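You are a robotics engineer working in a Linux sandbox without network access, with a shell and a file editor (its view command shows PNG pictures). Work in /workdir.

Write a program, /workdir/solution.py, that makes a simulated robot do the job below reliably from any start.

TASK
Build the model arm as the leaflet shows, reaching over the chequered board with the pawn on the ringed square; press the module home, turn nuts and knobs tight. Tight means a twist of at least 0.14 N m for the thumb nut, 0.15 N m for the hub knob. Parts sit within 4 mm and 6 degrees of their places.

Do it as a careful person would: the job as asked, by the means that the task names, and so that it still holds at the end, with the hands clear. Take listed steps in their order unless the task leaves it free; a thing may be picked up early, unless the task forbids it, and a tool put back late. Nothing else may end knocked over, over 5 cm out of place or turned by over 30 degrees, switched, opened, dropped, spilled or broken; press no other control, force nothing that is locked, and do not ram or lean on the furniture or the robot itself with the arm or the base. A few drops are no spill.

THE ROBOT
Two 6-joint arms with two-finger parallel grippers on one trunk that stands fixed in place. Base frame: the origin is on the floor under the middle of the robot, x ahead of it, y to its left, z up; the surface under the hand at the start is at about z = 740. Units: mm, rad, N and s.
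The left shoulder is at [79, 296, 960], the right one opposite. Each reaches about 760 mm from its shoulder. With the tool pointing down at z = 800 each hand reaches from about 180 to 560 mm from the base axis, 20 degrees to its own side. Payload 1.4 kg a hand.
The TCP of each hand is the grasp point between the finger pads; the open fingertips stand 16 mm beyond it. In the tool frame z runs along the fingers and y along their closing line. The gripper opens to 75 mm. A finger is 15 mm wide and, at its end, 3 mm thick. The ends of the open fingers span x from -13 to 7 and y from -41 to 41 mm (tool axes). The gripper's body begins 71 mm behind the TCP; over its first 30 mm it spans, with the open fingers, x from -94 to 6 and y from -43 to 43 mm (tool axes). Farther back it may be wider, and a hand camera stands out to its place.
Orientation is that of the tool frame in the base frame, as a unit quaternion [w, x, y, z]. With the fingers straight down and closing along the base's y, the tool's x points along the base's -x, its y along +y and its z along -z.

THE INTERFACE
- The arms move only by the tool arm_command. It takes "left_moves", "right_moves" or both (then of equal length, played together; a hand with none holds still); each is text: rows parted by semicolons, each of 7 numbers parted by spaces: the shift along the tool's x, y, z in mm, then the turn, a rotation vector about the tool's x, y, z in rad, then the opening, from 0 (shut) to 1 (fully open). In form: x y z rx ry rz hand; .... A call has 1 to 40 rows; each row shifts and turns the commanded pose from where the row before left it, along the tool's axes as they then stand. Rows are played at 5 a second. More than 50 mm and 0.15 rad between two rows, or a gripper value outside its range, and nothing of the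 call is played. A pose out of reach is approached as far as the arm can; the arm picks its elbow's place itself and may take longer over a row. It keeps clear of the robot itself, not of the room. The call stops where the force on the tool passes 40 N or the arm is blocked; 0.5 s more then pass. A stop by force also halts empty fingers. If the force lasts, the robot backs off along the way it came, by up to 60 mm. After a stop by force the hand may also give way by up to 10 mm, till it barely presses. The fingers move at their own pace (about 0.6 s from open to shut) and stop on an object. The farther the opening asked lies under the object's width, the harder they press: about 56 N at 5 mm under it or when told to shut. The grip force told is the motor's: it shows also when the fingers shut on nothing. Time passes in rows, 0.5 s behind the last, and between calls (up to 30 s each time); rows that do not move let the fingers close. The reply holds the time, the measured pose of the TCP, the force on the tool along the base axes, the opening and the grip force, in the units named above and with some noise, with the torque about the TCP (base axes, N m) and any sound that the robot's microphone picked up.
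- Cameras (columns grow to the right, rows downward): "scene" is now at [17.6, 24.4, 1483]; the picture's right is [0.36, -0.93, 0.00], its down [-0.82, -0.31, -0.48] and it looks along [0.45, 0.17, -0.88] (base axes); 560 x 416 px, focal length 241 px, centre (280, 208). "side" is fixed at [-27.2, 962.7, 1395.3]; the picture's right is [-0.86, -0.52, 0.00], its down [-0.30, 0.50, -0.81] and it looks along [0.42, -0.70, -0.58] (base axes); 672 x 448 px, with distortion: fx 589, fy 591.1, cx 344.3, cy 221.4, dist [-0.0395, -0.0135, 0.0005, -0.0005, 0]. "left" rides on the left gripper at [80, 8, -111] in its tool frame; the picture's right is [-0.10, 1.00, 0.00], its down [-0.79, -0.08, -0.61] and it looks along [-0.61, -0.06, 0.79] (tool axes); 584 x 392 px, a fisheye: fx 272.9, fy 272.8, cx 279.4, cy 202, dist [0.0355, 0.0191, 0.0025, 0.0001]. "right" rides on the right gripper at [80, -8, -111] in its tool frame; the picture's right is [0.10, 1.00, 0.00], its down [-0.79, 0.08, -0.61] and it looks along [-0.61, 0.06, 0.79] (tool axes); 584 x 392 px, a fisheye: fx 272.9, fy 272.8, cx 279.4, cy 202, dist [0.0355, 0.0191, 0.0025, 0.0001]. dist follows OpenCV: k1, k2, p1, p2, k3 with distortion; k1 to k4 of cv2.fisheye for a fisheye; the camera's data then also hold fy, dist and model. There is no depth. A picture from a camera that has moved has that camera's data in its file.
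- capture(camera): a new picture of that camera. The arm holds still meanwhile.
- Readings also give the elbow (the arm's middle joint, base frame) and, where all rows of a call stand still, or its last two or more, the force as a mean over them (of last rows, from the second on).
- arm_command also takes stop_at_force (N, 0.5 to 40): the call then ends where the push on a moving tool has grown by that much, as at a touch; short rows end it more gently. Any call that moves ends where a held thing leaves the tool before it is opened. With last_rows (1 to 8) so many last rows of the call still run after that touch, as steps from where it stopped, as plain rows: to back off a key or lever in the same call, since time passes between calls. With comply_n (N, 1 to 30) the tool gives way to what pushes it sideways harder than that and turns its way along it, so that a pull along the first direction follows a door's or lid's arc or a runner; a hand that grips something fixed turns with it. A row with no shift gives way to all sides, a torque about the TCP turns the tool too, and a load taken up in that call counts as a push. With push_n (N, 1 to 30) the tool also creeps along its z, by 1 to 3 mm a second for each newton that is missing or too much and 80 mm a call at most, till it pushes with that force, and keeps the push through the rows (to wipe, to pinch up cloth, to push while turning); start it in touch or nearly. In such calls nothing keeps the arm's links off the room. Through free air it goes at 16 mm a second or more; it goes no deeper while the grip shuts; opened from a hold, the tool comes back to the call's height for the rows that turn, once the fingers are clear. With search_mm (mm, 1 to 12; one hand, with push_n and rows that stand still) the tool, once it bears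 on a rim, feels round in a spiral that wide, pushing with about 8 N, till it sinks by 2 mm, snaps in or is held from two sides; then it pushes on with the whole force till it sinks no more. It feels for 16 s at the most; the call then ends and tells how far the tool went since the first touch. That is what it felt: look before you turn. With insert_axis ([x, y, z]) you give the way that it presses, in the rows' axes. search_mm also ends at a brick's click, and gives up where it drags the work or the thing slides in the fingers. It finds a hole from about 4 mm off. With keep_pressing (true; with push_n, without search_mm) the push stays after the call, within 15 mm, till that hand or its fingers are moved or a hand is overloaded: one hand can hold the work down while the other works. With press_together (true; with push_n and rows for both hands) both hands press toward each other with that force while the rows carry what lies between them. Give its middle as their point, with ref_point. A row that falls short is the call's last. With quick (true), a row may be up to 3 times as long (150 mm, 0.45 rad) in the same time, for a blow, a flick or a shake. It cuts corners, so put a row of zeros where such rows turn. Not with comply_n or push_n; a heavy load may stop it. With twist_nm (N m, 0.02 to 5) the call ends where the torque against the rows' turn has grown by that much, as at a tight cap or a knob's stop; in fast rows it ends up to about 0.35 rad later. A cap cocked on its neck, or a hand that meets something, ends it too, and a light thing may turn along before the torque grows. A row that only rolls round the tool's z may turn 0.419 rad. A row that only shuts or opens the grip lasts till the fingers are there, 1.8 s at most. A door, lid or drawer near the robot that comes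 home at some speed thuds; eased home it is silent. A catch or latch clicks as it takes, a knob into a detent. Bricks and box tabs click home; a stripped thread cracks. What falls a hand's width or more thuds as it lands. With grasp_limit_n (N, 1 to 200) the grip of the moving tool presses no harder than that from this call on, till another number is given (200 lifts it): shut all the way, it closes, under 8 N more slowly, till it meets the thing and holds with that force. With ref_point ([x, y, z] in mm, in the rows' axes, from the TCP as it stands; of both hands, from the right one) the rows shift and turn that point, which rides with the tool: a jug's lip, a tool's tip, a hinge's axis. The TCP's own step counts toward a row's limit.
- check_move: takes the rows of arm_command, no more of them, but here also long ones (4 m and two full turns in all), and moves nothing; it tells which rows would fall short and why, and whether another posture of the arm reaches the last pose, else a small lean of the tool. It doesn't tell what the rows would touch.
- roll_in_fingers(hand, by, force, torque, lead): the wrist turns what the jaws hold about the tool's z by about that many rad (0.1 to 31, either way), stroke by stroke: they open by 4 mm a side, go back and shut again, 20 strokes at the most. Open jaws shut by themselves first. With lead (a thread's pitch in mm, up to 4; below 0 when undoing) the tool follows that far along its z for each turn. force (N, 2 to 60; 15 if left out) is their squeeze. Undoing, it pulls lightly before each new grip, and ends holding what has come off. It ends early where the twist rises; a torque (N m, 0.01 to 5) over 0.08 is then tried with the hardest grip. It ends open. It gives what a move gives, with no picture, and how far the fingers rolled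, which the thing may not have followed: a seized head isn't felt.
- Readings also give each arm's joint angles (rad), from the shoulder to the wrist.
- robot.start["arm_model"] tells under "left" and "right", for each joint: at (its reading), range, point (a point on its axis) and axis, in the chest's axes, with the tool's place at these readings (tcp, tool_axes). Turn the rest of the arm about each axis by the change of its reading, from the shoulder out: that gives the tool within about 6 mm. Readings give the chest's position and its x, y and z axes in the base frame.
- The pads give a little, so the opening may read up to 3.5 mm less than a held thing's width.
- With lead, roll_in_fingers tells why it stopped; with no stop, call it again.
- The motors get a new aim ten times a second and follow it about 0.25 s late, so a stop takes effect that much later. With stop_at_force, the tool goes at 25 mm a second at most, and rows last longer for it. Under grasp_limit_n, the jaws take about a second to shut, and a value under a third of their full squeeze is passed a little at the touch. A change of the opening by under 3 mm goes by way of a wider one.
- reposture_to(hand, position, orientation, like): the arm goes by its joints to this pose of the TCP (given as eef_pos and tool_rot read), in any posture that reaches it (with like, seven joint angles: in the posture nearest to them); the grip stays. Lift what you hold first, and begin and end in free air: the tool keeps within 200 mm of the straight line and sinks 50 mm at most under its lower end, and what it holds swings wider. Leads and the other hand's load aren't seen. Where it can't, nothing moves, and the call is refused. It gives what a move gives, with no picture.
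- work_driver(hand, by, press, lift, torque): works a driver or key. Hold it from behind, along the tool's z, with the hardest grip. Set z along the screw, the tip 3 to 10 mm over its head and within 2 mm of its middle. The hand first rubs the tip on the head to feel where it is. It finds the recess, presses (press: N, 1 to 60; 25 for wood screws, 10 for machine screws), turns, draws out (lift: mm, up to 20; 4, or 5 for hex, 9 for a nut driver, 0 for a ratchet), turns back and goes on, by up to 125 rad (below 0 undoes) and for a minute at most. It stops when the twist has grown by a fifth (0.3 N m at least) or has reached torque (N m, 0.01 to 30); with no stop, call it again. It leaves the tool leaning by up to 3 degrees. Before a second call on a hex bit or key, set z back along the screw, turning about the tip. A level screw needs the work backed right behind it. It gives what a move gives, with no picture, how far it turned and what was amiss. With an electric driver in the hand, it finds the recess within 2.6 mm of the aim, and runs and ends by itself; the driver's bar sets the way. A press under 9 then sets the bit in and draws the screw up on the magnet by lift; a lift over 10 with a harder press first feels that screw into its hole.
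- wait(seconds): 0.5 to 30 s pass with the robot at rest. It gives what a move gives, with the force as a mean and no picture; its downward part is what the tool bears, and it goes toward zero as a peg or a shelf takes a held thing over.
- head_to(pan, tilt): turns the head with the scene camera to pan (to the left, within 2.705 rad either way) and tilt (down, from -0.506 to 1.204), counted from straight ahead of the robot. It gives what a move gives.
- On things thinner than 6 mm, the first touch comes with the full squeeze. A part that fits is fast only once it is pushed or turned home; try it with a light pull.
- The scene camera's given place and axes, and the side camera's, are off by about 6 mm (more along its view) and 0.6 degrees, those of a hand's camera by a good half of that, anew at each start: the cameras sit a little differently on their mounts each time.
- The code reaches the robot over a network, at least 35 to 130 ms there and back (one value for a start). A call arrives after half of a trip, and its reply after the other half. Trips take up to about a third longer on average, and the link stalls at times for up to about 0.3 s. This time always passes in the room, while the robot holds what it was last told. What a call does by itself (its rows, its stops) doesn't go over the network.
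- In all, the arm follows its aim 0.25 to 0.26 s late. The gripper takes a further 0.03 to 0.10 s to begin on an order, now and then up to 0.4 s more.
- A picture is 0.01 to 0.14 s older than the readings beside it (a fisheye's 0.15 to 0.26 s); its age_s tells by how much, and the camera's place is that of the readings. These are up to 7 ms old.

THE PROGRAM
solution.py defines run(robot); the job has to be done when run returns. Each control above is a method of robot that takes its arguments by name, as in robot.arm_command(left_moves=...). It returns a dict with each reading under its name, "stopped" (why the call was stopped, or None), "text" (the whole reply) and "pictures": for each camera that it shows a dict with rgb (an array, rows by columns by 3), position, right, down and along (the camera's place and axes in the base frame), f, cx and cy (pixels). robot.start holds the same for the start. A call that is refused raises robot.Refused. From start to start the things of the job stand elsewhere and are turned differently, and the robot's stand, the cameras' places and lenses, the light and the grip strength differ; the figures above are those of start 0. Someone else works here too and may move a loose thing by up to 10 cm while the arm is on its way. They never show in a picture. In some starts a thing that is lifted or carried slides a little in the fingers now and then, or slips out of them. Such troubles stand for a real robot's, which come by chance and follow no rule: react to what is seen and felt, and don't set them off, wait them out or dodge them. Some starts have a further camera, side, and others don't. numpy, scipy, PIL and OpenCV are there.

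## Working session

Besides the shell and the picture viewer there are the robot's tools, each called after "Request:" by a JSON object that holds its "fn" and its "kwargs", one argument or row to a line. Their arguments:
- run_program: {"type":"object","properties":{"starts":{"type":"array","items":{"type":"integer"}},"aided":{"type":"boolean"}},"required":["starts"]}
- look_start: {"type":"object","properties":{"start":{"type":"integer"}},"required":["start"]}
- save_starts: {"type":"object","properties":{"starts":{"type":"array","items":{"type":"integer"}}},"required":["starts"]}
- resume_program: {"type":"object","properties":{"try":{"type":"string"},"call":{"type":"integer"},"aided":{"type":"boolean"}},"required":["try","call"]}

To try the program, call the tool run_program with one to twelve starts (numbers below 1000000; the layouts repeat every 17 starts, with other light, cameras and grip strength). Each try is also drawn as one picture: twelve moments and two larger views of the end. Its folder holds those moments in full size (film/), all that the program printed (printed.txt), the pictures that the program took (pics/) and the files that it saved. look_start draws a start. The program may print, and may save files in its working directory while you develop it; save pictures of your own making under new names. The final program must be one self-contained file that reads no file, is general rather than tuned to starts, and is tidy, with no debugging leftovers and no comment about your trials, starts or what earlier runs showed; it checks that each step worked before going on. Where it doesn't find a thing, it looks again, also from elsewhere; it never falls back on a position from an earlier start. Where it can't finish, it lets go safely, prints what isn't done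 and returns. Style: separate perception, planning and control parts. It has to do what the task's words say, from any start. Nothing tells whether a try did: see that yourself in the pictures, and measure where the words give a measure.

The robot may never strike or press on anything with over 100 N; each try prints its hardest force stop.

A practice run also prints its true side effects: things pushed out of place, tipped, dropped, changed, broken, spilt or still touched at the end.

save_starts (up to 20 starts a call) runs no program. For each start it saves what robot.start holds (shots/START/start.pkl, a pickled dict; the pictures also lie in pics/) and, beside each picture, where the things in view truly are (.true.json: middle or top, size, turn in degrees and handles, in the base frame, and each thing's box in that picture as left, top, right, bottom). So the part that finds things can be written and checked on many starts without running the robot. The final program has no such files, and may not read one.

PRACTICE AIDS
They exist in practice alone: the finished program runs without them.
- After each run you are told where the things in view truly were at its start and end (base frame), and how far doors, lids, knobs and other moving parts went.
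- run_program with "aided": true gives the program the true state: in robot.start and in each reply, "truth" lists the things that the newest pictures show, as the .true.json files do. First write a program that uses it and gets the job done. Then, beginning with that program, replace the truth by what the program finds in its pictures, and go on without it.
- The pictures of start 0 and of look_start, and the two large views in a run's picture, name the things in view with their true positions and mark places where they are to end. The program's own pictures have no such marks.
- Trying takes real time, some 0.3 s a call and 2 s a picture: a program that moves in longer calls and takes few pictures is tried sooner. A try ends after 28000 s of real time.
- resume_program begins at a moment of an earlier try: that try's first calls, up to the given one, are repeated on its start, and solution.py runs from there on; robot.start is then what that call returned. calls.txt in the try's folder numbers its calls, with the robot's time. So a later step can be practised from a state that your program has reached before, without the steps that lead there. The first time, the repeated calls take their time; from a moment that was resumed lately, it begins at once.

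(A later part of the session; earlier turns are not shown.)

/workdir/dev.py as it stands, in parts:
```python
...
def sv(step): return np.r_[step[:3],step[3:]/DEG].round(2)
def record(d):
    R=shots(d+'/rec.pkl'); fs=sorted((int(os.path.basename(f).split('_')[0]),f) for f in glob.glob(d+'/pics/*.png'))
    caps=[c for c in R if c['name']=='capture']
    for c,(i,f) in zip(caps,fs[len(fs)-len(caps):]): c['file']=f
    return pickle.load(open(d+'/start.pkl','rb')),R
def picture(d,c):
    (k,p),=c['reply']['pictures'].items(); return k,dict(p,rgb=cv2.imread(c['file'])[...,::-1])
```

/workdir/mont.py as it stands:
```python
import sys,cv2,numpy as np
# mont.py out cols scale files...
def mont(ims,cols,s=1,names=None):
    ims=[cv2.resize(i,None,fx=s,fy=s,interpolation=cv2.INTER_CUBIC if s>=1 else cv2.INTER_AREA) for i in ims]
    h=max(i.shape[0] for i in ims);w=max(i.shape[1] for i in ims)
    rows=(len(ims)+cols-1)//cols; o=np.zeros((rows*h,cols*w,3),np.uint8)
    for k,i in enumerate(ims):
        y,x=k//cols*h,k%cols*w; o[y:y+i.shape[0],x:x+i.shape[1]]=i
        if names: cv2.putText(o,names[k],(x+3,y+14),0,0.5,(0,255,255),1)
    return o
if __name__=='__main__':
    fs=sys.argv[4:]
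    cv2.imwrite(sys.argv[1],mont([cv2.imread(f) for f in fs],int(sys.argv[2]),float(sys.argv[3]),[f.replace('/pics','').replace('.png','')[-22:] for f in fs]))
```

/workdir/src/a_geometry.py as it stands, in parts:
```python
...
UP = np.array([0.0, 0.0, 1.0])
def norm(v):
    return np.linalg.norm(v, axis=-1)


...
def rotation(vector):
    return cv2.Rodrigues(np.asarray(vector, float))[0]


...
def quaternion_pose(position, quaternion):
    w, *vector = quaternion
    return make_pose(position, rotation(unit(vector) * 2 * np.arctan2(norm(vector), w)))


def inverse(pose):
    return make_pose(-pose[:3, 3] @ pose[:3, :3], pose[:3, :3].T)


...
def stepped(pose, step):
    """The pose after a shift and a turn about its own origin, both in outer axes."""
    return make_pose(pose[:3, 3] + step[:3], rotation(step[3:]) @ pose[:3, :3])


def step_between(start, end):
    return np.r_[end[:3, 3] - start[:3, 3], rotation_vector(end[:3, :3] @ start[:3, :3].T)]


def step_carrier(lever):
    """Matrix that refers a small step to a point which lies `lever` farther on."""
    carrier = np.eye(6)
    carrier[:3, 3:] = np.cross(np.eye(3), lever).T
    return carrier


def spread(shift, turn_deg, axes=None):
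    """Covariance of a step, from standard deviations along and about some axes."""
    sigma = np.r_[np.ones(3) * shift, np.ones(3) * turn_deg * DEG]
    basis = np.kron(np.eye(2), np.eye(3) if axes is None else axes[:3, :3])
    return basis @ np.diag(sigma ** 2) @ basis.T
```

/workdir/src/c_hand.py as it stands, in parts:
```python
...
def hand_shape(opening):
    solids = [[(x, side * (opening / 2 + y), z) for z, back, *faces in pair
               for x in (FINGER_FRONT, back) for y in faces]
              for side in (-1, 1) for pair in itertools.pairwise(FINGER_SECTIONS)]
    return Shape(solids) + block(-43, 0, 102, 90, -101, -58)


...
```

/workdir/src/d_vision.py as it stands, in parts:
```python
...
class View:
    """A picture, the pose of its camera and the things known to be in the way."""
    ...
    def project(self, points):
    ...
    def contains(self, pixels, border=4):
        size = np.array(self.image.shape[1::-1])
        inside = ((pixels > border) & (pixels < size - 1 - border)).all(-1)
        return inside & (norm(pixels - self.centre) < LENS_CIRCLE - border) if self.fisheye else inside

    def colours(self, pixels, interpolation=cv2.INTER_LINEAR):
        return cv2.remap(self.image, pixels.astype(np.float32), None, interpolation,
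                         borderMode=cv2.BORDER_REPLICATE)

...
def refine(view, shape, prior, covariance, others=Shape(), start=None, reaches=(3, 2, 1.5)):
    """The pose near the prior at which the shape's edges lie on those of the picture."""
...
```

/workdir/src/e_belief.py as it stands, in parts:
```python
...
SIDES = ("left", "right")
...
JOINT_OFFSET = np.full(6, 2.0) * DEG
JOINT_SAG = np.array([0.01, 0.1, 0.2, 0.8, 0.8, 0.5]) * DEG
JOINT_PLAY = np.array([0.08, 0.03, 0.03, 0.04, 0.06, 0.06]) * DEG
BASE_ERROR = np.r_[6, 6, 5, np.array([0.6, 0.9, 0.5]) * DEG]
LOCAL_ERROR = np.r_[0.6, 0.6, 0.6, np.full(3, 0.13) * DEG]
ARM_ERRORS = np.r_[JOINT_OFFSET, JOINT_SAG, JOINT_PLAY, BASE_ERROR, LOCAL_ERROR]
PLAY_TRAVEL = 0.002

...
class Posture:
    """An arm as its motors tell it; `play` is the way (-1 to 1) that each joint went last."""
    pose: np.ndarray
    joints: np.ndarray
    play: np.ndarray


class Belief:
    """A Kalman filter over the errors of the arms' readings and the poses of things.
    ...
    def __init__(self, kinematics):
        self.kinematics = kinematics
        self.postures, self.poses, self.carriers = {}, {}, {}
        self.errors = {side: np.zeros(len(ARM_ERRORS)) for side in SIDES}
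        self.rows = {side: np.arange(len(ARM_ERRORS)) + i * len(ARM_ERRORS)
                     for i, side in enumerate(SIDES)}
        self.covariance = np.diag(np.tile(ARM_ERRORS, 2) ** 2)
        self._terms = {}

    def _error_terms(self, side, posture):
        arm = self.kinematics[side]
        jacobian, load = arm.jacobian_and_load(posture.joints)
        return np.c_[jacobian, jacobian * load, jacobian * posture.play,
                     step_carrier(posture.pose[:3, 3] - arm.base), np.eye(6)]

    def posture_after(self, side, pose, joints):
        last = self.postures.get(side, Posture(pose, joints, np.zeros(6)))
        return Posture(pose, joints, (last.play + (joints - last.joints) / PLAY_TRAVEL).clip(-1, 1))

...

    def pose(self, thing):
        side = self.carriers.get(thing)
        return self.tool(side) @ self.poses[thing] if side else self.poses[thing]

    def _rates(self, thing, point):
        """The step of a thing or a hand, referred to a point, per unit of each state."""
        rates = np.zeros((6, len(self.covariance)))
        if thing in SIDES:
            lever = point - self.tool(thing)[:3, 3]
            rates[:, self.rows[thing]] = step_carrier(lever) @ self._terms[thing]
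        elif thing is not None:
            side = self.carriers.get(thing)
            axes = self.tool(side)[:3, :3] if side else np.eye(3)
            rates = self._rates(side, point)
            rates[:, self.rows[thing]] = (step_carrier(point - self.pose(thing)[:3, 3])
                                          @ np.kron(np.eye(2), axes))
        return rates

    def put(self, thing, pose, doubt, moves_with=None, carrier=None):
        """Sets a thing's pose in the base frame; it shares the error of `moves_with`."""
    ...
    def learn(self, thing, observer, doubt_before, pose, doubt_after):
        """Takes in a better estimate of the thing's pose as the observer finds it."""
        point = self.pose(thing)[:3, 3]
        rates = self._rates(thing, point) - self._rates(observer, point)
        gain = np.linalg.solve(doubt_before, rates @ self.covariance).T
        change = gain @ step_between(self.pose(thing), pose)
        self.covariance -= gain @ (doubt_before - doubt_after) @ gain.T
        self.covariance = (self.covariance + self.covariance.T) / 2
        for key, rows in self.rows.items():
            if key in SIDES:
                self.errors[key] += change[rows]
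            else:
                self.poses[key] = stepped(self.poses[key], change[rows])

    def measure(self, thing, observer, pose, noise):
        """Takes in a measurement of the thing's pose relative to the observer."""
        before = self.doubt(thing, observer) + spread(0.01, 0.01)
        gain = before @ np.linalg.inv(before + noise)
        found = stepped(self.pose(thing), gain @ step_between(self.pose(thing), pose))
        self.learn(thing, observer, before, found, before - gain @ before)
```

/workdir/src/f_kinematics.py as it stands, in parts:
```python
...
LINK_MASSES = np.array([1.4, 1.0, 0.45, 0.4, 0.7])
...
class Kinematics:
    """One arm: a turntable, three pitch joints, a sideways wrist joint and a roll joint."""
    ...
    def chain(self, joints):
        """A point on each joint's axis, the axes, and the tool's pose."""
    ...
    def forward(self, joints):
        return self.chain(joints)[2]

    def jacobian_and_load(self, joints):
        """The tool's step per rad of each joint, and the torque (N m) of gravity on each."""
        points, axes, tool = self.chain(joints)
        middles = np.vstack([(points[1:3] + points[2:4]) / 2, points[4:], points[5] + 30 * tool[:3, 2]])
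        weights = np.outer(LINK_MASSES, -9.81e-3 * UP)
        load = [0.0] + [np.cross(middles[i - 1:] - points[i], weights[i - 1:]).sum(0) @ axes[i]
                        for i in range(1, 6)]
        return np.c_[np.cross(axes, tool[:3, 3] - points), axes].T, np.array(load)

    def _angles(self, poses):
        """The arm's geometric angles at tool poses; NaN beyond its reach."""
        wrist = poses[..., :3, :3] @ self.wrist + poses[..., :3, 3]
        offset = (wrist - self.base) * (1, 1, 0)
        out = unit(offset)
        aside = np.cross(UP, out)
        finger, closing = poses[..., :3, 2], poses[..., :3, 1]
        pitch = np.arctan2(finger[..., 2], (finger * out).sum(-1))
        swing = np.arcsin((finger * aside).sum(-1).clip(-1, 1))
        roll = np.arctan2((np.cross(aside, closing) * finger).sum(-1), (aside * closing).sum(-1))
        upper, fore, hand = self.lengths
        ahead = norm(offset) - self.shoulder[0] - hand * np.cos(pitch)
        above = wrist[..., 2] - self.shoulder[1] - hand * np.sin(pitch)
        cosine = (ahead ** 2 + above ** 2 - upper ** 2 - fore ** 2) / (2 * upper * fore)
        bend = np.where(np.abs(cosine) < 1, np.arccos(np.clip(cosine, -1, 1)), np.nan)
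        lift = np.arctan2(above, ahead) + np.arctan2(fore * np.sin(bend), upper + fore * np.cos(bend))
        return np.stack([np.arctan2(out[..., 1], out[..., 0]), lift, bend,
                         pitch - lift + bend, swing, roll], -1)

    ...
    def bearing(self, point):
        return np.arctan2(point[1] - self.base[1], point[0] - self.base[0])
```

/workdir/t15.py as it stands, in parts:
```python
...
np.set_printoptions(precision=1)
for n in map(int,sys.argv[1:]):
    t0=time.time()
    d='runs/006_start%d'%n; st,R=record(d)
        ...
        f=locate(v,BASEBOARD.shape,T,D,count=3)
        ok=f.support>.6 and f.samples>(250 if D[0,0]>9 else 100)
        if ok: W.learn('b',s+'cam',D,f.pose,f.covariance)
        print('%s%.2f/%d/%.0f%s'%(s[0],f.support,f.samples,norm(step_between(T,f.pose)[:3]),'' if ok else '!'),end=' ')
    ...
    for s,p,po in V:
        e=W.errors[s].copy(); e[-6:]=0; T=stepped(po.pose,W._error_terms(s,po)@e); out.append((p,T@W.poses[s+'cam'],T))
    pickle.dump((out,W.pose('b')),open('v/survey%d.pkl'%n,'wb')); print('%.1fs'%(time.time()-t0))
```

```bash
cd /workdir && python3 - <<'EOF'
s=open('src/e_belief.py').read()
a=s.index('    def _error_terms'); b=s.index('    def posture_after')
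s=s[:a]+'''    def _true_tool(self, side, posture):
        """The tool's true pose at a posture, and its step per unit of each of the arm's errors."""
        arm = self.kinematics[side]
        offset, sag, play, base, flex, local = np.split(self.errors[side], [6, 12, 18, 24, 26])
        _, load, nominal = arm.jacobian_and_load(posture.joints)
        jacobian, _, bent = arm.jacobian_and_load(posture.joints + offset + sag * load
                                                  + play * posture.play)
        tool = bent @ inverse(nominal) @ posture.pose
        yielding = np.c_[np.r_[posture.force * (1, 1, 0), 0, 0, 0], np.r_[posture.force * UP, 0, 0, 0]]
        rest = np.c_[step_carrier(tool[:3, 3] - arm.base), yielding, np.eye(6)]
        return (stepped(tool, rest @ np.r_[base, flex + USUAL_FLEX, local]),
                np.c_[jacobian, jacobian * load, jacobian * posture.play, rest])

'''+s[b:]
a=s.index('    def posture_after'); b=s.index('    def pose(self')
s=s[:a]+'''    def _posture_after(self, side, pose, joints, force):
        last = self.postures.get(side, Posture(pose, joints, np.zeros(6), force))
        play = (last.play + (joints - last.joints) / PLAY_TRAVEL).clip(-1, 1)
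        return Posture(pose, joints, play, force)

    def arm_moved(self, side, pose, joints, force=np.zeros(3)):
        posture = self._posture_after(side, pose, joints, force)
        step = step_between(self.postures.get(side, posture).pose, pose)
        travel = norm(step[:3]) + 150 * norm(step[3:])
        kept = np.exp(-travel / 200 - 0.03 * min(travel, 1))
        local = self.rows[side][-6:]
        self.errors[side][-6:] *= kept
        self.covariance[local] *= kept
        self.covariance[:, local] *= kept
        self.covariance[local, local] += (1 - kept ** 2) * LOCAL_ERROR ** 2
        self.postures[side] = posture
        self._tools[side] = self._true_tool(side, posture)

    def tool(self, side, posture=None):
        return (self._true_tool(side, posture) if posture else self._tools[side])[0]

    def reading_for(self, side, tool):
        """The pose that the arm will read when its tool truly has this pose."""
        reading = stepped(tool, step_between(self.tool(side), self.postures[side].pose))
        for _ in range(2):
            joints = self.kinematics[side].joints(reading)
            if not np.isnan(joints).any():
                posture = self._posture_after(side, reading, joints, np.zeros(3))
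                reading = stepped(reading, step_between(self.tool(side, posture), tool))
        return reading

'''+s[b:]
s=s.replace("self._terms[thing]","self._tools[thing][1]").replace("self._terms = {}","self._tools = {}")
s=s.replace("""                self.errors[key] += change[rows]
""","""                self.errors[key] += change[rows]
                self._tools[key] = self._true_tool(key, self.postures[key])
""")
s=s.replace("ARM_ERRORS = np.r_[JOINT_OFFSET, JOINT_SAG, JOINT_PLAY, BASE_ERROR, LOCAL_ERROR]\nPLAY_TRAVEL = 0.002","FLEX_ERROR = np.array([0.04, 0.03])\nARM_ERRORS = np.r_[JOINT_OFFSET, JOINT_SAG, JOINT_PLAY, BASE_ERROR, FLEX_ERROR, LOCAL_ERROR]\nUSUAL_FLEX = np.array([0.0, 0.12])  # mm that the links yield to 1 N, sideways and upward\nPLAY_TRAVEL = 0.004")
s=s.replace("    play: np.ndarray\n","    play: np.ndarray\n    force: np.ndarray\n")
open('src/e_belief.py','w').write(s)
s=open('src/f_kinematics.py').read()
a=s.index('    def jacobian_and_load'); b=s.index('    def _angles')
s=s[:a]+'''    def jacobian_and_load(self, joints):
        """The tool's step per rad of each joint, gravity's torque (N m) on each, the tool's pose."""
        points, axes, tool = self.chain(joints)
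        middles = np.vstack([(points[1:3] + points[2:4]) / 2, points[4:], points[5] + 30 * tool[:3, 2]])
        borne = np.triu(np.tile(LINK_MASSES, (6, 1)), -1)
        moments = 9.81e-3 * (borne @ middles - borne.sum(1)[:, None] * points)
        load = moments[:, 0] * axes[:, 1] - moments[:, 1] * axes[:, 0]
        return np.c_[np.cross(axes, tool[:3, 3] - points), axes].T, load, tool

'''+s[b:]
open('src/f_kinematics.py','w').write(s)
s=open('src/a_geometry.py').read()
s=s.replace("""    carrier = np.eye(6)
    carrier[:3, 3:] = np.cross(np.eye(3), lever).T
""","""    x, y, z = lever
    carrier = np.eye(6)
    carrier[:3, 3:] = (0, z, -y), (-z, 0, x), (y, -x, 0)
""")
open('src/a_geometry.py','w').write(s)
s=open('t15.py').read()
s=s.replace("e=W.errors[s].copy(); e[-6:]=0; T=stepped(po.pose,W._error_terms(s,po)@e);","T=W.tool(s,po);")
s=s.replace("print('%.1fs'%(time.time()-t0))","print('%.1fs'%(time.time()-t0)); E+=[W.errors[s]/ARM_ERRORS for s in SIDES]").replace("for n in map","E=[]\nfor n in map")+"print(np.mean(E,0)[:24].reshape(4,6),np.std(E,0)[:24].reshape(4,6))\n"
open('t15.py','w').write(s)
EOF
python3 -c "
from dev import *
l=np.array([1,2,3.]); print(step_carrier(l)[:3,3:]-np.cross(np.eye(3),l).T)"; python3 t15.py 0 1 2 3 4 5 6 7 8 9 10 11 | sed 's/  */ /g' | tail -18
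```

```text
[[0. 0. 0.]
 [0. 0. 0.]
 [0. 0. 0.]]
l0.71/1168/18 r0.58/24/96! l0.71/543/4 r0.00/0/0! l0.00/0/0! r0.00/0/0! l0.81/230/6! r0.87/464/15 l0.81/1450/6 r0.86/1413/4 l0.78/1327/3 r0.87/1551/1 l0.79/1257/2 l0.82/1350/1 l0.93/194/4 r0.95/258/5 r0.90/908/2 r0.84/1357/1 1.8s
0.88 [ 0.5 -2.2 0.4 0.2 -0.4 -0.2] 0.90 [-1.2 -2.9 1.8 0. 0. -0.1] 
l0.64/955/11 r0.89/371/29 l0.66/254/2 r0.69/32/4! l0.00/0/0! r0.00/0/0! l0.83/540/8 r0.88/796/18 l0.76/1470/3 r0.83/1544/4 l0.76/1077/1 r0.84/1349/1 l0.73/840/1 l0.77/1422/1 l0.88/563/0 r0.93/220/2 r0.86/1155/1 r0.83/1208/1 1.7s
0.92 [-3.3 -0.2 3.6 -0.2 -0.3 -0. ] 0.90 [ 1.2 0.8 0.8 -0.3 0.1 0. ] 
l0.79/136/26! r0.92/472/25 l0.33/22/6! r0.83/114/1! l0.00/0/0! r0.00/0/0! l0.87/956/14 r0.79/1033/7 l0.85/1357/2 r0.80/1563/2 l0.91/769/1 r0.75/1097/1 l0.70/239/4 l0.84/1384/1 l0.88/1190/0 r0.85/402/1 r0.78/1438/1 r0.78/1223/0 2.5s
0.89 [ 1.1 -0.6 -1.4 -0.1 -0.5 0. ] 0.91 [-1.9 0.9 -1.7 -0.6 -0.3 0.3] 
l0.75/1069/44 r0.90/406/43 l0.74/453/7 r0.70/50/3! l0.60/14/6! r0.00/0/0! l0.88/1133/15 r0.81/941/10 l0.38/1306/10! r0.79/1583/2 l0.87/637/12 r0.78/1259/0 l0.74/480/3 l0.84/1416/6 l0.87/1127/3 r0.91/103/1 r0.79/1148/1 r0.78/1303/0 2.1s
0.92 [-4.3 -3.6 1. 0. -0.1 -0.3] 0.91 [-1.9 -2.9 3.4 -0.1 -0.5 0.3] 
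l0.79/227/19! r0.92/604/29 l0.00/0/0! r0.83/116/3! l0.00/0/0! r0.00/0/0! l0.92/416/5 r0.84/591/13 l0.84/1402/3 r0.80/1511/3 l0.87/1117/2 r0.79/1361/2 l0.71/602/3 l0.83/1421/0 l0.94/720/0 r0.79/748/1 r0.80/1435/0 r0.75/817/1 2.0s
0.90 [ 0.1 2.6 2.9 0. -0. -0.1] 0.89 [ 6.3 0.4 -2. 0. -0.1 -0.1] 
l0.72/1148/17 r0.69/59/11! l0.66/772/3 r0.00/0/0! l0.66/36/2! r0.00/0/0! l0.83/539/2 r0.87/909/4 l0.72/1548/1 r0.86/1579/8 l0.73/1036/1 r0.85/1483/4 l0.76/1196/2 l0.79/1383/1 l0.90/279/0 r0.95/252/2 r0.85/1220/2 r0.84/1434/2 1.8s
[[ 0. 0.3 -0.3 0.1 -0. 0.1]
 [ 0. 0.2 0.1 0.8 0. -0. ]
 [-0.9 -0.1 0.1 0. -0.1 -0.1]
 [ 0.1 -0.2 -0.8 -0. -1. -0. ]] [[0.2 0.3 0.3 1. 0.7 1. ]
 [0. 0.2 0.2 0.3 0. 0. ]
 [0.3 0.3 0.4 0.5 0.3 0.3]
 [1.6 0.4 0.4 0.4 0.4 0. ]]
```

```bash
cd /workdir && sed -e "s/print('%s%.2f.*/print(s,ok,round(f.support,2),round(f.surprise),sv(step_between(T,f.pose)),W.postures[s].joints,W.postures[s].play) if s=='left' and f.samples>50 else 0/" -e 's/^print(np.mean.*/print((np.array(E)*ARM_ERRORS)[:,[0,1,2,3,4,5,9,10,12,13,14,15,16,17]]\/DEG,(np.array(E)*ARM_ERRORS)[:,18:21].T)/' t15.py > t16.py; python3 t16.py 9| sed 's/  */ /g'; python3 t16.py 0 1 2 3 4 5 6 7 8 9 10 11 | tail -26 | sed 's/  */ /g'
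```

```text
0.89 [ 1.1 -0.6 -1.4 -0.1 -0.5 0. ] 0.91 [-1.9 0.9 -1.7 -0.6 -0.3 0.3] 
left True 0.75 8 [ 20. 33.7 -20.4 3.8 -3.3 1.9] [-0.6 0.4 1.6 1.3 1.6 -0. ] [-1. 1. 1. 1. 1. -1.]
left True 0.74 9 [ 0.9 -6.8 0. -0.3 -0.3 -0.3] [-0.5 0.8 1. 1.4 1.6 0. ] [ 1. 1. -1. 1. -0. 0.2]
left True 0.88 34 [ 8.4 -10.3 6.6 -0.6 -0.3 0.3] [0.2 1. 0.6 1.2 1.6 0. ] [ 1. 1. -1. 1. -0. 0.2]
left False 0.38 79 [ 4.3 -8.7 -2.5 -0.2 0.4 0.1] [0.1 0.8 0.9 1.4 1.6 0. ] [-1. -1. 1. 1. 0.5 0. ]
left True 0.87 28 [-9.9 3.2 -5.2 0.5 0.4 0. ] [0.1 0.4 1.6 1.3 1.6 0. ] [-1. -1. 1. -1. 0.5 0. ]
left True 0.74 7 [-2.7 1.5 -0.2 0.1 -0. 0.1] [0.8 0.4 1.6 1.3 1.6 0. ] [ 1. 0. 0.3 -1. -1. 1. ]
left True 0.84 35 [-4.7 1.8 -2.5 0.1 0.4 0.2] [0.7 0.8 1. 1.4 1.6 0. ] [-1. 1. -1. 1. 0.7 -0.8]
left True 0.87 16 [ 1.4 -0.9 2.5 -0.1 0. 0. ] [ 0.6 0.9 0.7 1.2 1.6 -0. ] [-1. 1. -1. -1. 1. -1.]
1.9s
[[-0.2 2.2 -1.6 6.5 -0.9 -2.3 1.6 -0. -0.1 -0. 0. -0.1 0. 0.1]
 [-0.6 0.7 -0.3 1.5 -2.2 2.3 0.6 0. -0.1 -0. 0. -0. -0. -0. ]] [[22.5 7.7]
 [-1.3 -3.8]
 [-6.7 -5. ]]
[[-0.4 0.9 -0.4 1. -1. 0.6 0.8 0. -0.1 0. 0. 0. -0. -0. ]
 [ 0.3 0.1 -0.5 -1. 0.6 -1.3 0.5 0. -0.1 0. -0. 0. -0. -0. ]
 [ 0.3 1.1 -0. 1.1 1.2 1.8 0.7 0. -0. 0. -0. -0. 0. 0. ]
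 [ 0.9 0.4 -1.3 0.6 2.4 1.2 0.4 0. -0.1 -0. -0. 0. 0. -0. ]
 [ 0.2 0.6 -0.6 -1.8 0.1 -1.2 0.4 -0. -0. -0. -0. 0. 0. -0. ]
 [ 0. 0.5 -0.6 1.7 0.6 -0. 0.6 0. -0.1 -0. 0. 0. -0. 0. ]
 [ 0.3 -0.1 -0.3 -2.9 -0.2 -2.1 0.9 -0. -0.1 0. -0. 0. 0. -0. ]
 [-0.1 0.4 0.2 1.6 0. 2.1 0.7 0. -0. -0. 0. -0. -0. 0. ]
 [-0.1 0.6 -0.4 0.2 1.4 1.3 0.6 0. -0.1 -0. 0. 0. -0. -0. ]
 [ 0.5 0.3 -1.3 -2.4 0.5 4.1 0.5 -0. -0.1 0. 0. 0. 0. -0. ]
 [ 0. 0.8 -2.4 -1.6 -0. 1. 0.3 0. -0.1 0. 0. -0. -0. -0. ]
 [-0.2 0.8 -0.8 -0. -1.4 -0.9 0.4 0. -0. -0. 0. -0. -0. -0. ]
 [ 0. 1.5 0.4 1.7 1.4 4.2 0.9 0. -0.1 -0. 0. -0. 0. -0. ]
 [-0.7 0.2 -0.5 -1.1 -3.1 -0.6 0.5 -0. -0.1 0. -0. 0. 0. -0. ]
 [ 0. -0. -0.4 1.3 -0.5 0.5 0.6 0. -0.1 -0. -0. -0. -0. 0. ]
 [-0.2 1. -0.7 3.8 0. -1.3 1. 0. -0.1 -0. 0. -0. -0. 0. ]
 [ 0.8 1.1 0.2 -0.1 3.1 1.3 0.5 0. -0.1 -0. 0. 0. -0. -0. ]
 [ 0.1 -0.5 -0.5 -0.3 -0.2 2. 0.4 0. -0.1 -0. -0. 0. -0. -0. ]
 [-0.2 2.2 -1.6 6.5 -0.9 -2.3 1.6 -0. -0.1 -0. 0. -0.1 0. 0.1]
 [-0.6 0.7 -0.3 1.5 -2.2 2.3 0.6 0. -0.1 -0. 0. -0. -0. -0. ]
 [-0.2 1.6 -0.7 0.6 -0.9 1.1 0.5 0. -0.1 0. -0. 0. -0. -0. ]
 [-0.6 -0. 0.1 -0.3 -2.6 -3.1 0.7 0. -0.1 -0. 0. 0. -0. -0. ]
 [ 0.2 -0.1 -0.5 -0.3 2. -1.5 0.4 0. -0.1 -0. -0. -0. -0. -0. ]
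 [-0.2 -0.2 -1.6 -3.6 -1.5 -3.1 0.6 0. -0.1 -0. -0. 0. -0. 0. ]] [[ 4.5 -4.1 7.3 0.4 -6.1 5.6 -11. 8.3 0.4 -10.9 -17.7 -2. 12.8 -4.9 7.3 14.7 1.6 -1.3 22.5 7.7 2.1 2.7 -1.4 -20.6]
 [ 0.8 0.6 -1. -0.7 0.1 2.1 1. 0.3 -4.1 -4.6 -0.3 -2.7 -1.1 -3.8 1.9 3.7 -2. -2.4 -1.3 -3.8 2.7 -1.6 -5.7 -0.6]
 [ -1.6 -4.1 -0.7 -2.8 -2.3 -5.1 -1.5 -3.4 -2.8 -7.2 -7. -4.3 -1.1 -5.9 -3.2 -6.1 -0.6 -4.7 -6.7 -5. -1.8 -2.5 -1.4 -8.4]]
```

```bash
cd /workdir && sed -i 's/BASE_ERROR = np.r_\[6, 6, 5,/BASE_ERROR = np.r_[18, 12, 8,/' src/e_belief.py && python3 - <<'EOF'
s=open('t15.py').read()
s=s.replace("        if ok: W.learn","        if ok and f.samples>400: g=refine(v,BASEBOARD.shape,f.pose,spread(20,5)); M.setdefault((n,s),[K[s],W.poses[s+'cam'].copy(),W.pose('b')]).append((W.postures[s],inverse(v.pose)@g.pose,g.covariance))\n        if ok: W.learn").replace("E=[]","E=[];M={}")
s+="pickle.dump({k:[v[0].__dict__,v[1],v[2]]+[(m[0].__dict__,)+m[1:] for m in v[3:]] for k,v in M.items()},open('v/meas.pkl','wb'))\n"
open('t16.py','w').write(s)
EOF
python3 t16.py 0 1 2 3 4 5 6 7 8 9 10 11 | sed 's/  */ /g' | tail -14
cat > t17.py <<'EOF'
from dev import *
M=pickle.load(open('v/meas.pkl','rb')); data=[]
for (n,s),v in M.items():
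    k=Kinematics.__new__(Kinematics); k.__dict__.update(v[0]); A=[];y=[];N=[]
    W=Belief({a:k for a in SIDES}); W.arm_moved('right',v[3][0]['pose'],v[3][0]['joints']);W.arm_moved('left',v[3][0]['pose'],v[3][0]['joints'])
    W.put('c',W.tool(s)@v[1],spread(.01,.01),s,s); W.put('b',v[2],spread(.01,.01))
    for po,Z,C in v[3:]: W.arm_moved(s,po['pose'],po['joints']); W.measure('b','c',W.pose('c')@Z,C)
    W.errors[s][-6:]=0; e=W.errors[s]
    for po,Z,C in v[3:]:
        T,J=W._true_tool(s,Posture(**po)); true=v[2]@inverse(Z)@inverse(v[1]); b=k.bearing(T[:3,3]); Rb=np.kron(np.eye(2),rotation((0,0,b)))
        y.append(step_between(T,true)+J@e); A.append(np.c_[J[:,:24],Rb,np.kron(np.eye(2),T[:3,:3]),J[:,:6]*(po['joints']-[0,.7,1,1.3,1.57,0])]); S=step_carrier(T[:3,3]-v[2][:3,3]); N.append(S@C@S.T)
    from scipy.linalg import block_diag
    data.append((np.vstack(A),np.concatenate(y),block_diag(*N)))
u=np.r_[np.ones(18)*DEG,np.tile([1,1,1,DEG,DEG,DEG],3),np.ones(6)*DEG,[1,1,1,DEG,DEG,DEG]]
x0=np.log(np.r_[ARM_ERRORS[:24]/u[:24],3,3,3,.5,.5,.5,1,1,1,.5,.5,.5,np.ones(6)*.3,.5,.5,.5,.1,.1,.1])
def nll(x):
    s2=(np.exp(x)*u)**2; t=0; g=np.zeros(len(x))
    for A,y,N in data:
        m=len(y)//6; C=(A*s2[:-6])@A.T+N+np.diag(np.tile(s2[-6:],m)); Ci=np.linalg.inv(C); a=Ci@y; t+=.5*(y@a+np.linalg.slogdet(C)[1]); G=Ci-np.outer(a,a)
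        g+=np.r_[np.einsum('ij,ik,kj->j',A,G,A),np.diag(G).reshape(m,6).sum(0)]*s2
    return t,g
from scipy.optimize import minimize
r=minimize(nll,x0,jac=True,method='L-BFGS-B'); print(nll(x0)[0],r.fun)
for n,a in zip('offset sag play base radial tool gain noise'.split(),np.exp(r.x).reshape(-1,6)): print(n,a)
EOF
python3 t17.py
```

```text
l0.79/131/26! r0.92/472/25 l0.35/19/6! r0.83/114/2! l0.00/0/0! r0.00/0/0! l0.87/957/14 r0.79/1033/9 l0.85/1357/2 r0.80/1563/2 l0.91/766/2 r0.75/1095/1 l0.70/239/4 l0.84/1383/1 l0.88/1190/0 r0.85/399/1 r0.78/1434/1 r0.78/1223/1 2.0s
0.89 [ 1.1 -0.6 -1.4 -0.1 -0.5 0. ] 0.91 [-1.9 0.9 -1.7 -0.6 -0.3 0.3] 
l0.75/1067/44 r0.90/406/43 l0.78/443/6 r0.70/50/2! l0.20/9/1! r0.00/0/0! l0.88/1133/17 r0.81/941/10 l0.38/1357/9! r0.79/1583/1 l0.87/638/13 r0.78/1258/0 l0.75/479/3 l0.84/1415/6 l0.85/1128/3 r0.90/102/1 r0.79/1144/1 r0.78/1304/0 2.7s
0.92 [-4.3 -3.6 1. 0. -0.1 -0.3] 0.91 [-1.9 -2.9 3.4 -0.1 -0.5 0.3] 
l0.78/228/19! r0.92/604/29 l0.00/0/0! r0.83/116/4! l0.00/0/0! r0.00/0/0! l0.91/416/5 r0.84/591/17 l0.84/1402/3 r0.80/1511/3 l0.87/1117/2 r0.79/1361/2 l0.73/601/3 l0.83/1421/0 l0.94/720/0 r0.79/748/1 r0.80/1435/0 r0.75/817/1 3.6s
0.90 [ 0.1 2.6 2.9 0. -0. -0.1] 0.89 [ 6.3 0.4 -2. 0. -0.1 -0.1] 
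l0.72/1148/17 r0.74/57/21! l0.64/772/3 r0.00/0/0! l0.66/36/2! r0.00/0/0! l0.73/536/2 r0.88/909/4 l0.72/1549/1 r0.86/1578/8 l0.73/1027/2 r0.86/1481/3 l0.76/1194/3 l0.78/1383/2 l0.89/279/1 r0.95/246/2 r0.85/1219/2 r0.84/1434/2 2.8s
[[ 0. 0.2 -0.3 0.2 -0. 0.1]
 [ 0. 0.3 0.1 0.7 0. -0. ]
 [-0.8 -0.1 0.1 -0. -0.1 -0.1]
 [ 0. -0.1 -0.6 -0. -0.9 -0. ]] [[0.2 0.3 0.3 1.1 0.7 1. ]
 [0. 0.2 0.2 0.3 0. 0. ]
 [0.3 0.3 0.5 0.5 0.3 0.3]
 [0.6 0.2 0.4 0.4 0.4 0.1]]
-1452.3671936291812 -1651.1208769087427
offset [0.03 0.01 0.   2.38 1.48 2.02]
sag [ 0.01  0.05  0.    0.3  14.24  0.5 ]
play [0.08 0.   0.   0.   0.   0.05]
base [10.31  2.68  8.06  0.22  0.94  0.44]
radial [0.01 0.96 4.12 0.   0.   0.  ]
tool [1.74 0.   5.78 0.01 0.02 0.37]
gain [0.06 0.   0.33 0.89 0.21 0.34]
noise [0.33 0.41 0.35 0.04 0.08 0.08]
```

```bash
cd /workdir && cat > t18.py <<'EOF'
from dev import *
np.set_printoptions(precision=1)
M=pickle.load(open('v/meas.pkl','rb'))
for key in ((9,'left'),(5,'left'),(11,'right')):
    v=M[key]; st,_=record('runs/006_start%d'%key[0]); print(key,st[key[1]+'_joint angles'],st[key[1]+'_eef_pos'])
    k=Kinematics.__new__(Kinematics); k.__dict__.update(v[0])
    for po,Z,C in v[3:]:
        true=v[2]@inverse(Z)@inverse(v[1]); b=k.bearing(true[:3,3]); d=step_between(po['pose'],true)
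        print(po['joints'].round(2),sv(d),sv(np.kron(np.eye(2),rotation((0,0,-b)))@d),sv(step_between(po['pose'],k.forward(po['joints'])))[:3])
    st,R=record('runs/006_start%d'%key[0]); s=key[1]
    r=st; print((inverse(quaternion_pose(r[s+'_eef_pos'],r[s+'_tool_rot']))@View(st['pictures'][s]).pose)[:3,3],end=' ')
    for c in R[:34]:
        if c['name']!='capture': r=c['reply']
        elif s in c['reply']['pictures']: print((inverse(quaternion_pose(r[s+'_eef_pos'],r[s+'_tool_rot']))@View(picture('',c)[1]).pose)[:3,3],end=' ')
    print()
EOF
python3 t18.py | sed 's/  */ /g'
```

```text
(9, 'left') [0.59, 0.353, 0.0, 1.44, 1.318, 1.562, 0.588] [323.8, 92.6, 971.2]
[-0.6 0.4 1.6 1.3 1.6 -0. ] [ 5.7 -13.3 5.6 -3.8 3.4 -1.9] [ -2.3 -14.3 5.6 -1.4 4.8 -1.9] [-0.1 -0.1 0.1]
[-0.5 0.8 1. 1.4 1.6 0. ] [ 3.4 -14.3 8.4 -2. 4.2 -1.9] [ -3.8 -14.2 8.4 0.2 4.7 -1.9] [-0. -0.7 0. ]
[0.2 1. 0.6 1.2 1.6 0. ] [ -9.2 6.4 -13.3 1.4 5.6 -2.3] [-10.1 4.7 -13.3 0.5 5.8 -2.3] [ 0.1 -0.1 -0.2]
[0.1 0.4 1.6 1.3 1.6 0. ] [ 3.5 2.2 3.2 -0.5 5.3 -1.9] [ 3.4 2.5 3.2 -0.9 5.2 -1.9] [ 0.3 -0.2 0. ]
[0.8 0.4 1.6 1.3 1.6 0. ] [11.4 12. 3.1 4.2 5.2 -1.6] [ 0.3 16.5 3.1 -0.4 6.7 -1.6] [ 0.1 -0.4 -0.2]
[0.7 0.8 1. 1.4 1.6 0. ] [ 6.1 14.5 -3.9 3.6 4.4 -2.3] [-4.2 15.2 -3.9 0.1 5.7 -2.3] [0.2 0.3 0.7]
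[ 0.6 0.9 0.7 1.2 1.6 -0. ] [ -2.2 17.4 -16.6 4.3 4.9 -2.4] [-11.4 13.3 -16.6 0.9 6.5 -2.4] [ 0.3 -0.1 0. ]
[ 81.1 8.5 -110.6] [ 80.3 8.6 -110.9] [ 80.3 8.7 -110.5] [ 79.9 8.7 -110.9] [ 80.6 8.5 -111. ] [ 81.2 8.6 -110. ] [ 80.7 8.6 -110.6] [ 81. 8.7 -110.7] [ 81.1 9. -110.9] [ 80.8 8.5 -111.1] 
(5, 'left') [0.548, 0.291, 0.0, 1.426, 1.445, 1.567, 0.545] [307.5, 121.8, 997.1]
[-0.6 0.4 1.6 1.3 1.6 0. ] [-4.2 4.5 7.2 3.7 -3.2 1.2] [-0.8 6.2 7.2 1.1 -4.8 1.2] [-0. 0.1 0.4]
[0.2 0.9 0.7 1.2 1.6 0. ] [-6.2 -2.3 2.5 -0.9 -3.8 1.2] [-5.7 -3.4 2.5 -0.2 -3.9 1.2] [0.2 0. 0.2]
[ 0.1 0.8 1. 1.4 1.6 -0. ] [-3. -3.7 -1.5 -0.1 -4.1 1.2] [-2.6 -4. -1.5 0.3 -4.1 1.2] [-0. -0.3 0.2]
[0.1 0.4 1.6 1.3 1.6 0. ] [-1.1 -3.7 -3.9 0.1 -4.3 1.2] [-0.7 -3.8 -3.9 0.6 -4.3 1.2] [-0. -0.2 0. ]
[ 0.8 0.4 1.6 1.3 1.6 -0. ] [ -4.8 -15.1 -4. -2.1 -3. 1.4] [ 7.9 -13.7 -4. 0.8 -3.5 1.4] [-0.3 -0. 0.1]
[0.7 0.8 1. 1.4 1.6 0. ] [ -6.8 -12.8 -3.9 -2. -3.2 1.2] [ 3.6 -14. -3.9 0.7 -3.7 1.2] [ 0.1 -0.1 0.2]
[0.6 0.9 0.6 1.2 1.6 0. ] [ -8.3 -10.1 0.1 -2. -3.1 1.1] [ -0.6 -13.1 0.1 0.3 -3.7 1.1] [-0.3 -0.2 -0.1]
[ 81.2 8.3 -110.7] [ 80.7 8.6 -111. ] [ 80.7 8.7 -110.9] [ 81.5 8.3 -109.1] [ 81.4 8.2 -111.1] [ 81.4 8.1 -110.8] [ 81.2 8.1 -110.7] [ 81.5 7.4 -110.6] [ 81.7 7.9 -110.9] [ 81.7 7.6 -111. ] 
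(11, 'right') [0.838, 0.436, 0.0, 1.335, 1.396, 1.573, 0.834] [268.8, -20.0, 969.3]
[ 0.2 0.9 0.7 1.2 1.6 -0. ] [-5.7 1.2 4.5 0.8 -5.5 2.9] [-5.4 2.1 4.5 -0.2 -5.5 2.9] [0. 0.1 0.4]
[ 0.1 0.8 1. 1.4 1.6 -0. ] [-1.3 2.5 -1.7 1.5 -5.6 2.8] [-1.1 2.7 -1.7 0.9 -5.7 2.8] [ 0.5 -0.2 0.2]
[0.1 0.4 1.6 1.3 1.6 0. ] [ 0.7 2.7 -6.1 2.2 -6.1 2.3] [ 0.9 2.6 -6.1 1.6 -6.3 2.3] [-0.2 0.5 -0.1]
[0.7 0.8 1. 1.4 1.6 0. ] [-5.2 14.8 -3.5 4.1 -3.7 2.9] [ 6.1 14.5 -3.5 0.6 -5.5 2.9] [-0.1 0.3 -0.1]
[0.6 0.9 0.6 1.2 1.6 0. ] [-6.1 10.8 3.6 2.9 -4.7 3.2] [ 1.5 12.3 3.6 -0.5 -5.5 3.2] [-0. 0.1 0.5]
[ 81. -8.2 -111.1] [ 80.8 -8.8 -110.9] [ 80.3 -8.6 -111.1] [ 80.5 -9. -111.2] [ 81.3 -8.5 -111.3] [ 80.7 -8.6 -110.9] [ 81.2 -8.4 -111. ] [ 81.5 -7.5 -110.6] [ 81.5 -7.8 -111. ] [ 81. -8.3 -111.5] 
```

```bash
cd /workdir && sed -i 's/BASE_ERROR = .*/BASE_ERROR = np.r_[14, 7, 8, np.array([0.4, 1.0, 0.5]) * DEG]/; s/^JOINT_OFFSET = .*/JOINT_OFFSET = np.array([0.5, 0.7, 0.7, 3.0, 2.2, 2.4]) * DEG/' src/e_belief.py && sed -i 's/ok=f.support>.6 and f.samples>(250 if D\[0,0\]>9 else 100)/ok=f.support>.6 and f.samples>(800 if np.trace(D[:3,:3])>16 else 300)/' t15.py t16.py && python3 t16.py 0 1 2 3 4 5 6 7 8 9 10 11 | sed 's/  */ /g; s/[lr]0...\/[0-9]\{1,3\}\/[0-9]*! //g' | grep -v '\['; python3 t17.py
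```

```text
l0.79/1384/14 l0.82/1377/3 r0.90/1100/9 l0.75/1252/2 r0.86/1570/4 l0.78/1271/2 l0.85/1142/1 r0.84/1461/3 3.9s
l0.83/1375/6 l0.85/1280/4 r0.83/949/19 l0.75/1059/1 r0.76/1389/5 l0.84/1180/1 l0.86/1034/1 l0.94/321/3 r0.80/889/2 r0.78/1444/1 3.5s
l0.77/929/4 r0.84/936/9 l0.83/1488/4 r0.81/1516/2 l0.88/916/2 r0.77/1179/4 l0.87/1437/2 l0.93/835/1 r0.79/1250/1 r0.77/1217/1 2.2s
l0.72/1258/8 l0.82/1178/3 l0.72/1328/1 r0.86/1534/18 l0.71/1343/2 l0.78/760/1 r0.91/827/9 r0.82/1443/2 2.0s
l0.82/1213/10 l0.77/845/1 l0.87/1452/1 r0.81/1087/43 l0.79/1062/2 r0.79/1543/4 l0.84/1234/1 l0.90/1322/1 r0.79/1464/5 3.1s
l0.78/1257/12 r0.78/1478/5 l0.79/1232/5 r0.79/1496/4 l0.88/559/2 r0.69/924/2 l0.80/1332/1 l0.85/1155/1 r0.71/1147/4 r0.76/1436/2 2.3s
l0.71/1167/19 l0.81/1449/6 r0.86/1413/22 l0.78/1333/2 r0.87/1550/3 l0.79/1258/1 l0.82/1351/1 r0.91/900/5 r0.84/1357/1 2.0s
l0.64/963/12 l0.76/1467/7 r0.83/1544/17 l0.76/1081/3 r0.85/1342/2 l0.73/842/2 l0.77/1423/2 l0.88/563/3 r0.86/1136/6 r0.80/1211/4 2.1s
l0.87/956/14 r0.79/1033/10 l0.85/1358/2 r0.80/1563/2 l0.91/769/2 r0.75/1085/2 l0.84/1378/3 l0.88/1190/1 r0.77/1439/4 r0.78/1222/0 2.0s
l0.75/1067/44 l0.88/1133/18 r0.81/940/11 l0.38/1331/8! r0.79/1582/4 l0.87/639/8 r0.78/1255/1 l0.75/477/2 l0.85/1415/6 l0.85/1128/3 r0.78/1149/4 r0.78/1303/1 2.2s
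l0.84/1402/7 r0.81/1513/15 l0.88/1113/3 r0.79/1357/3 l0.83/1422/4 l0.94/720/0 r0.80/1436/5 r0.75/817/1 2.0s
l0.72/1148/17 r0.87/909/4 l0.72/1548/2 r0.84/1577/6 l0.73/1033/1 r0.85/1481/4 l0.75/1194/2 l0.79/1380/2 r0.85/1218/1 r0.84/1434/2 2.1s
-1135.9337016310742 -1256.7031018960522
offset [0.39 0.76 0.   2.36 1.47 2.05]
sag [0.01 0.   0.   0.3  0.07 0.5 ]
play [0.09 0.   0.   0.   0.   0.06]
base [10.41  2.38  0.36  0.2   0.93  0.12]
radial [0.   0.   7.41 0.   0.   0.  ]
tool [1.82 0.   4.92 0.   0.   0.  ]
gain [0.08 0.   0.45 0.97 0.09 0.24]
noise [0.41 0.52 0.4  0.05 0.08 0.08]
```

```bash
cd /workdir && sed -i "s/^for (n,s),v in M.items():/for (n,s),v in M.items():\n    if (n,s) in((9,'left'),(7,'right')): v=v[:3]+[m for m in v[3:] if m[0]['joints'][3]<1.37]/" t17.py && python3 t17.py
cat > t19.py <<'EOF'
from dev import *
ims=[]
for n in map(int,sys.argv[1:]):
    out,B=pickle.load(open('v/survey%d.pkl'%n,'rb')); t0=time.time()
    X,Y=np.meshgrid(np.arange(850,150,-2.5),np.arange(750,-650,-2.5),indexing='ij'); P=np.dstack([X,Y,X*0+746]); L=[];Wt=[]
    for p,C,T in out:
        v=View(p,C); px=v.project(P); m=np.ones(v.image.shape[:2],np.uint8)
        for c in hand_shape(75).at(T).solids:
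            e=(c[:,None,None]+np.linspace(0,1,4)[:,None]*(c[None]-c[:,None])[:,:,None]).reshape(-1,3); cv2.fillConvexPoly(m,cv2.convexHull(v.project(e).astype(np.int32)),0)
        m=cv2.erode(m,np.ones((13,13)))
        ok=v.contains(px)&(cv2.remap(m,px.astype(np.float32),None,cv2.INTER_NEAREST)>0)
        col=v.colours(px); w=ok*((v.eye[2]-746)/norm(P-v.eye))**4
        sat=np.ptp(col,axis=2)/(col.max(2)+1); g=np.median(col[(w>.15)&(sat<.3)&(col.max(2)>70)],0)
        L.append(col/g);Wt.append(w)
    L=np.array(L);Wt=np.array(Wt); o=np.argsort(-Wt,0)[:3]; L=np.take_along_axis(L,o[...,None],0); Wt=np.take_along_axis(Wt,o,0); L=np.where(Wt[...,None]>0.02,L,L[0])
    im=np.median(L,0)*(Wt[0]>0.02)[...,None]; ims.append((im*150).clip(0,255).astype(np.uint8)[...,::-1]); print(round(time.time()-t0,1),end=' ')
cv2.imwrite('v/a.png',mont(ims,3))
EOF
python3 t19.py 0 1 2 3 4 5 6 7 8 9 10 11
```

```text
-1106.778291177527 -1235.0921522407336
offset [0.4  0.3  0.   2.44 1.45 2.04]
sag [0.01 0.03 0.   0.2  0.   0.5 ]
play [0.08 0.   0.   0.   0.   0.04]
base [10.49  2.33  8.68  0.22  0.94  0.  ]
radial [2.22 0.   3.97 0.   0.   0.  ]
tool [0.   0.   5.14 0.25 0.   0.  ]
gain [0.12 0.   0.47 0.   0.02 0.33]
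noise [0.38 0.5  0.21 0.06 0.08 0.07]
1.3 1.1 1.1 1.0 1.0 1.0 1.1 1.2 1.0 1.1 1.0 1.0 
```

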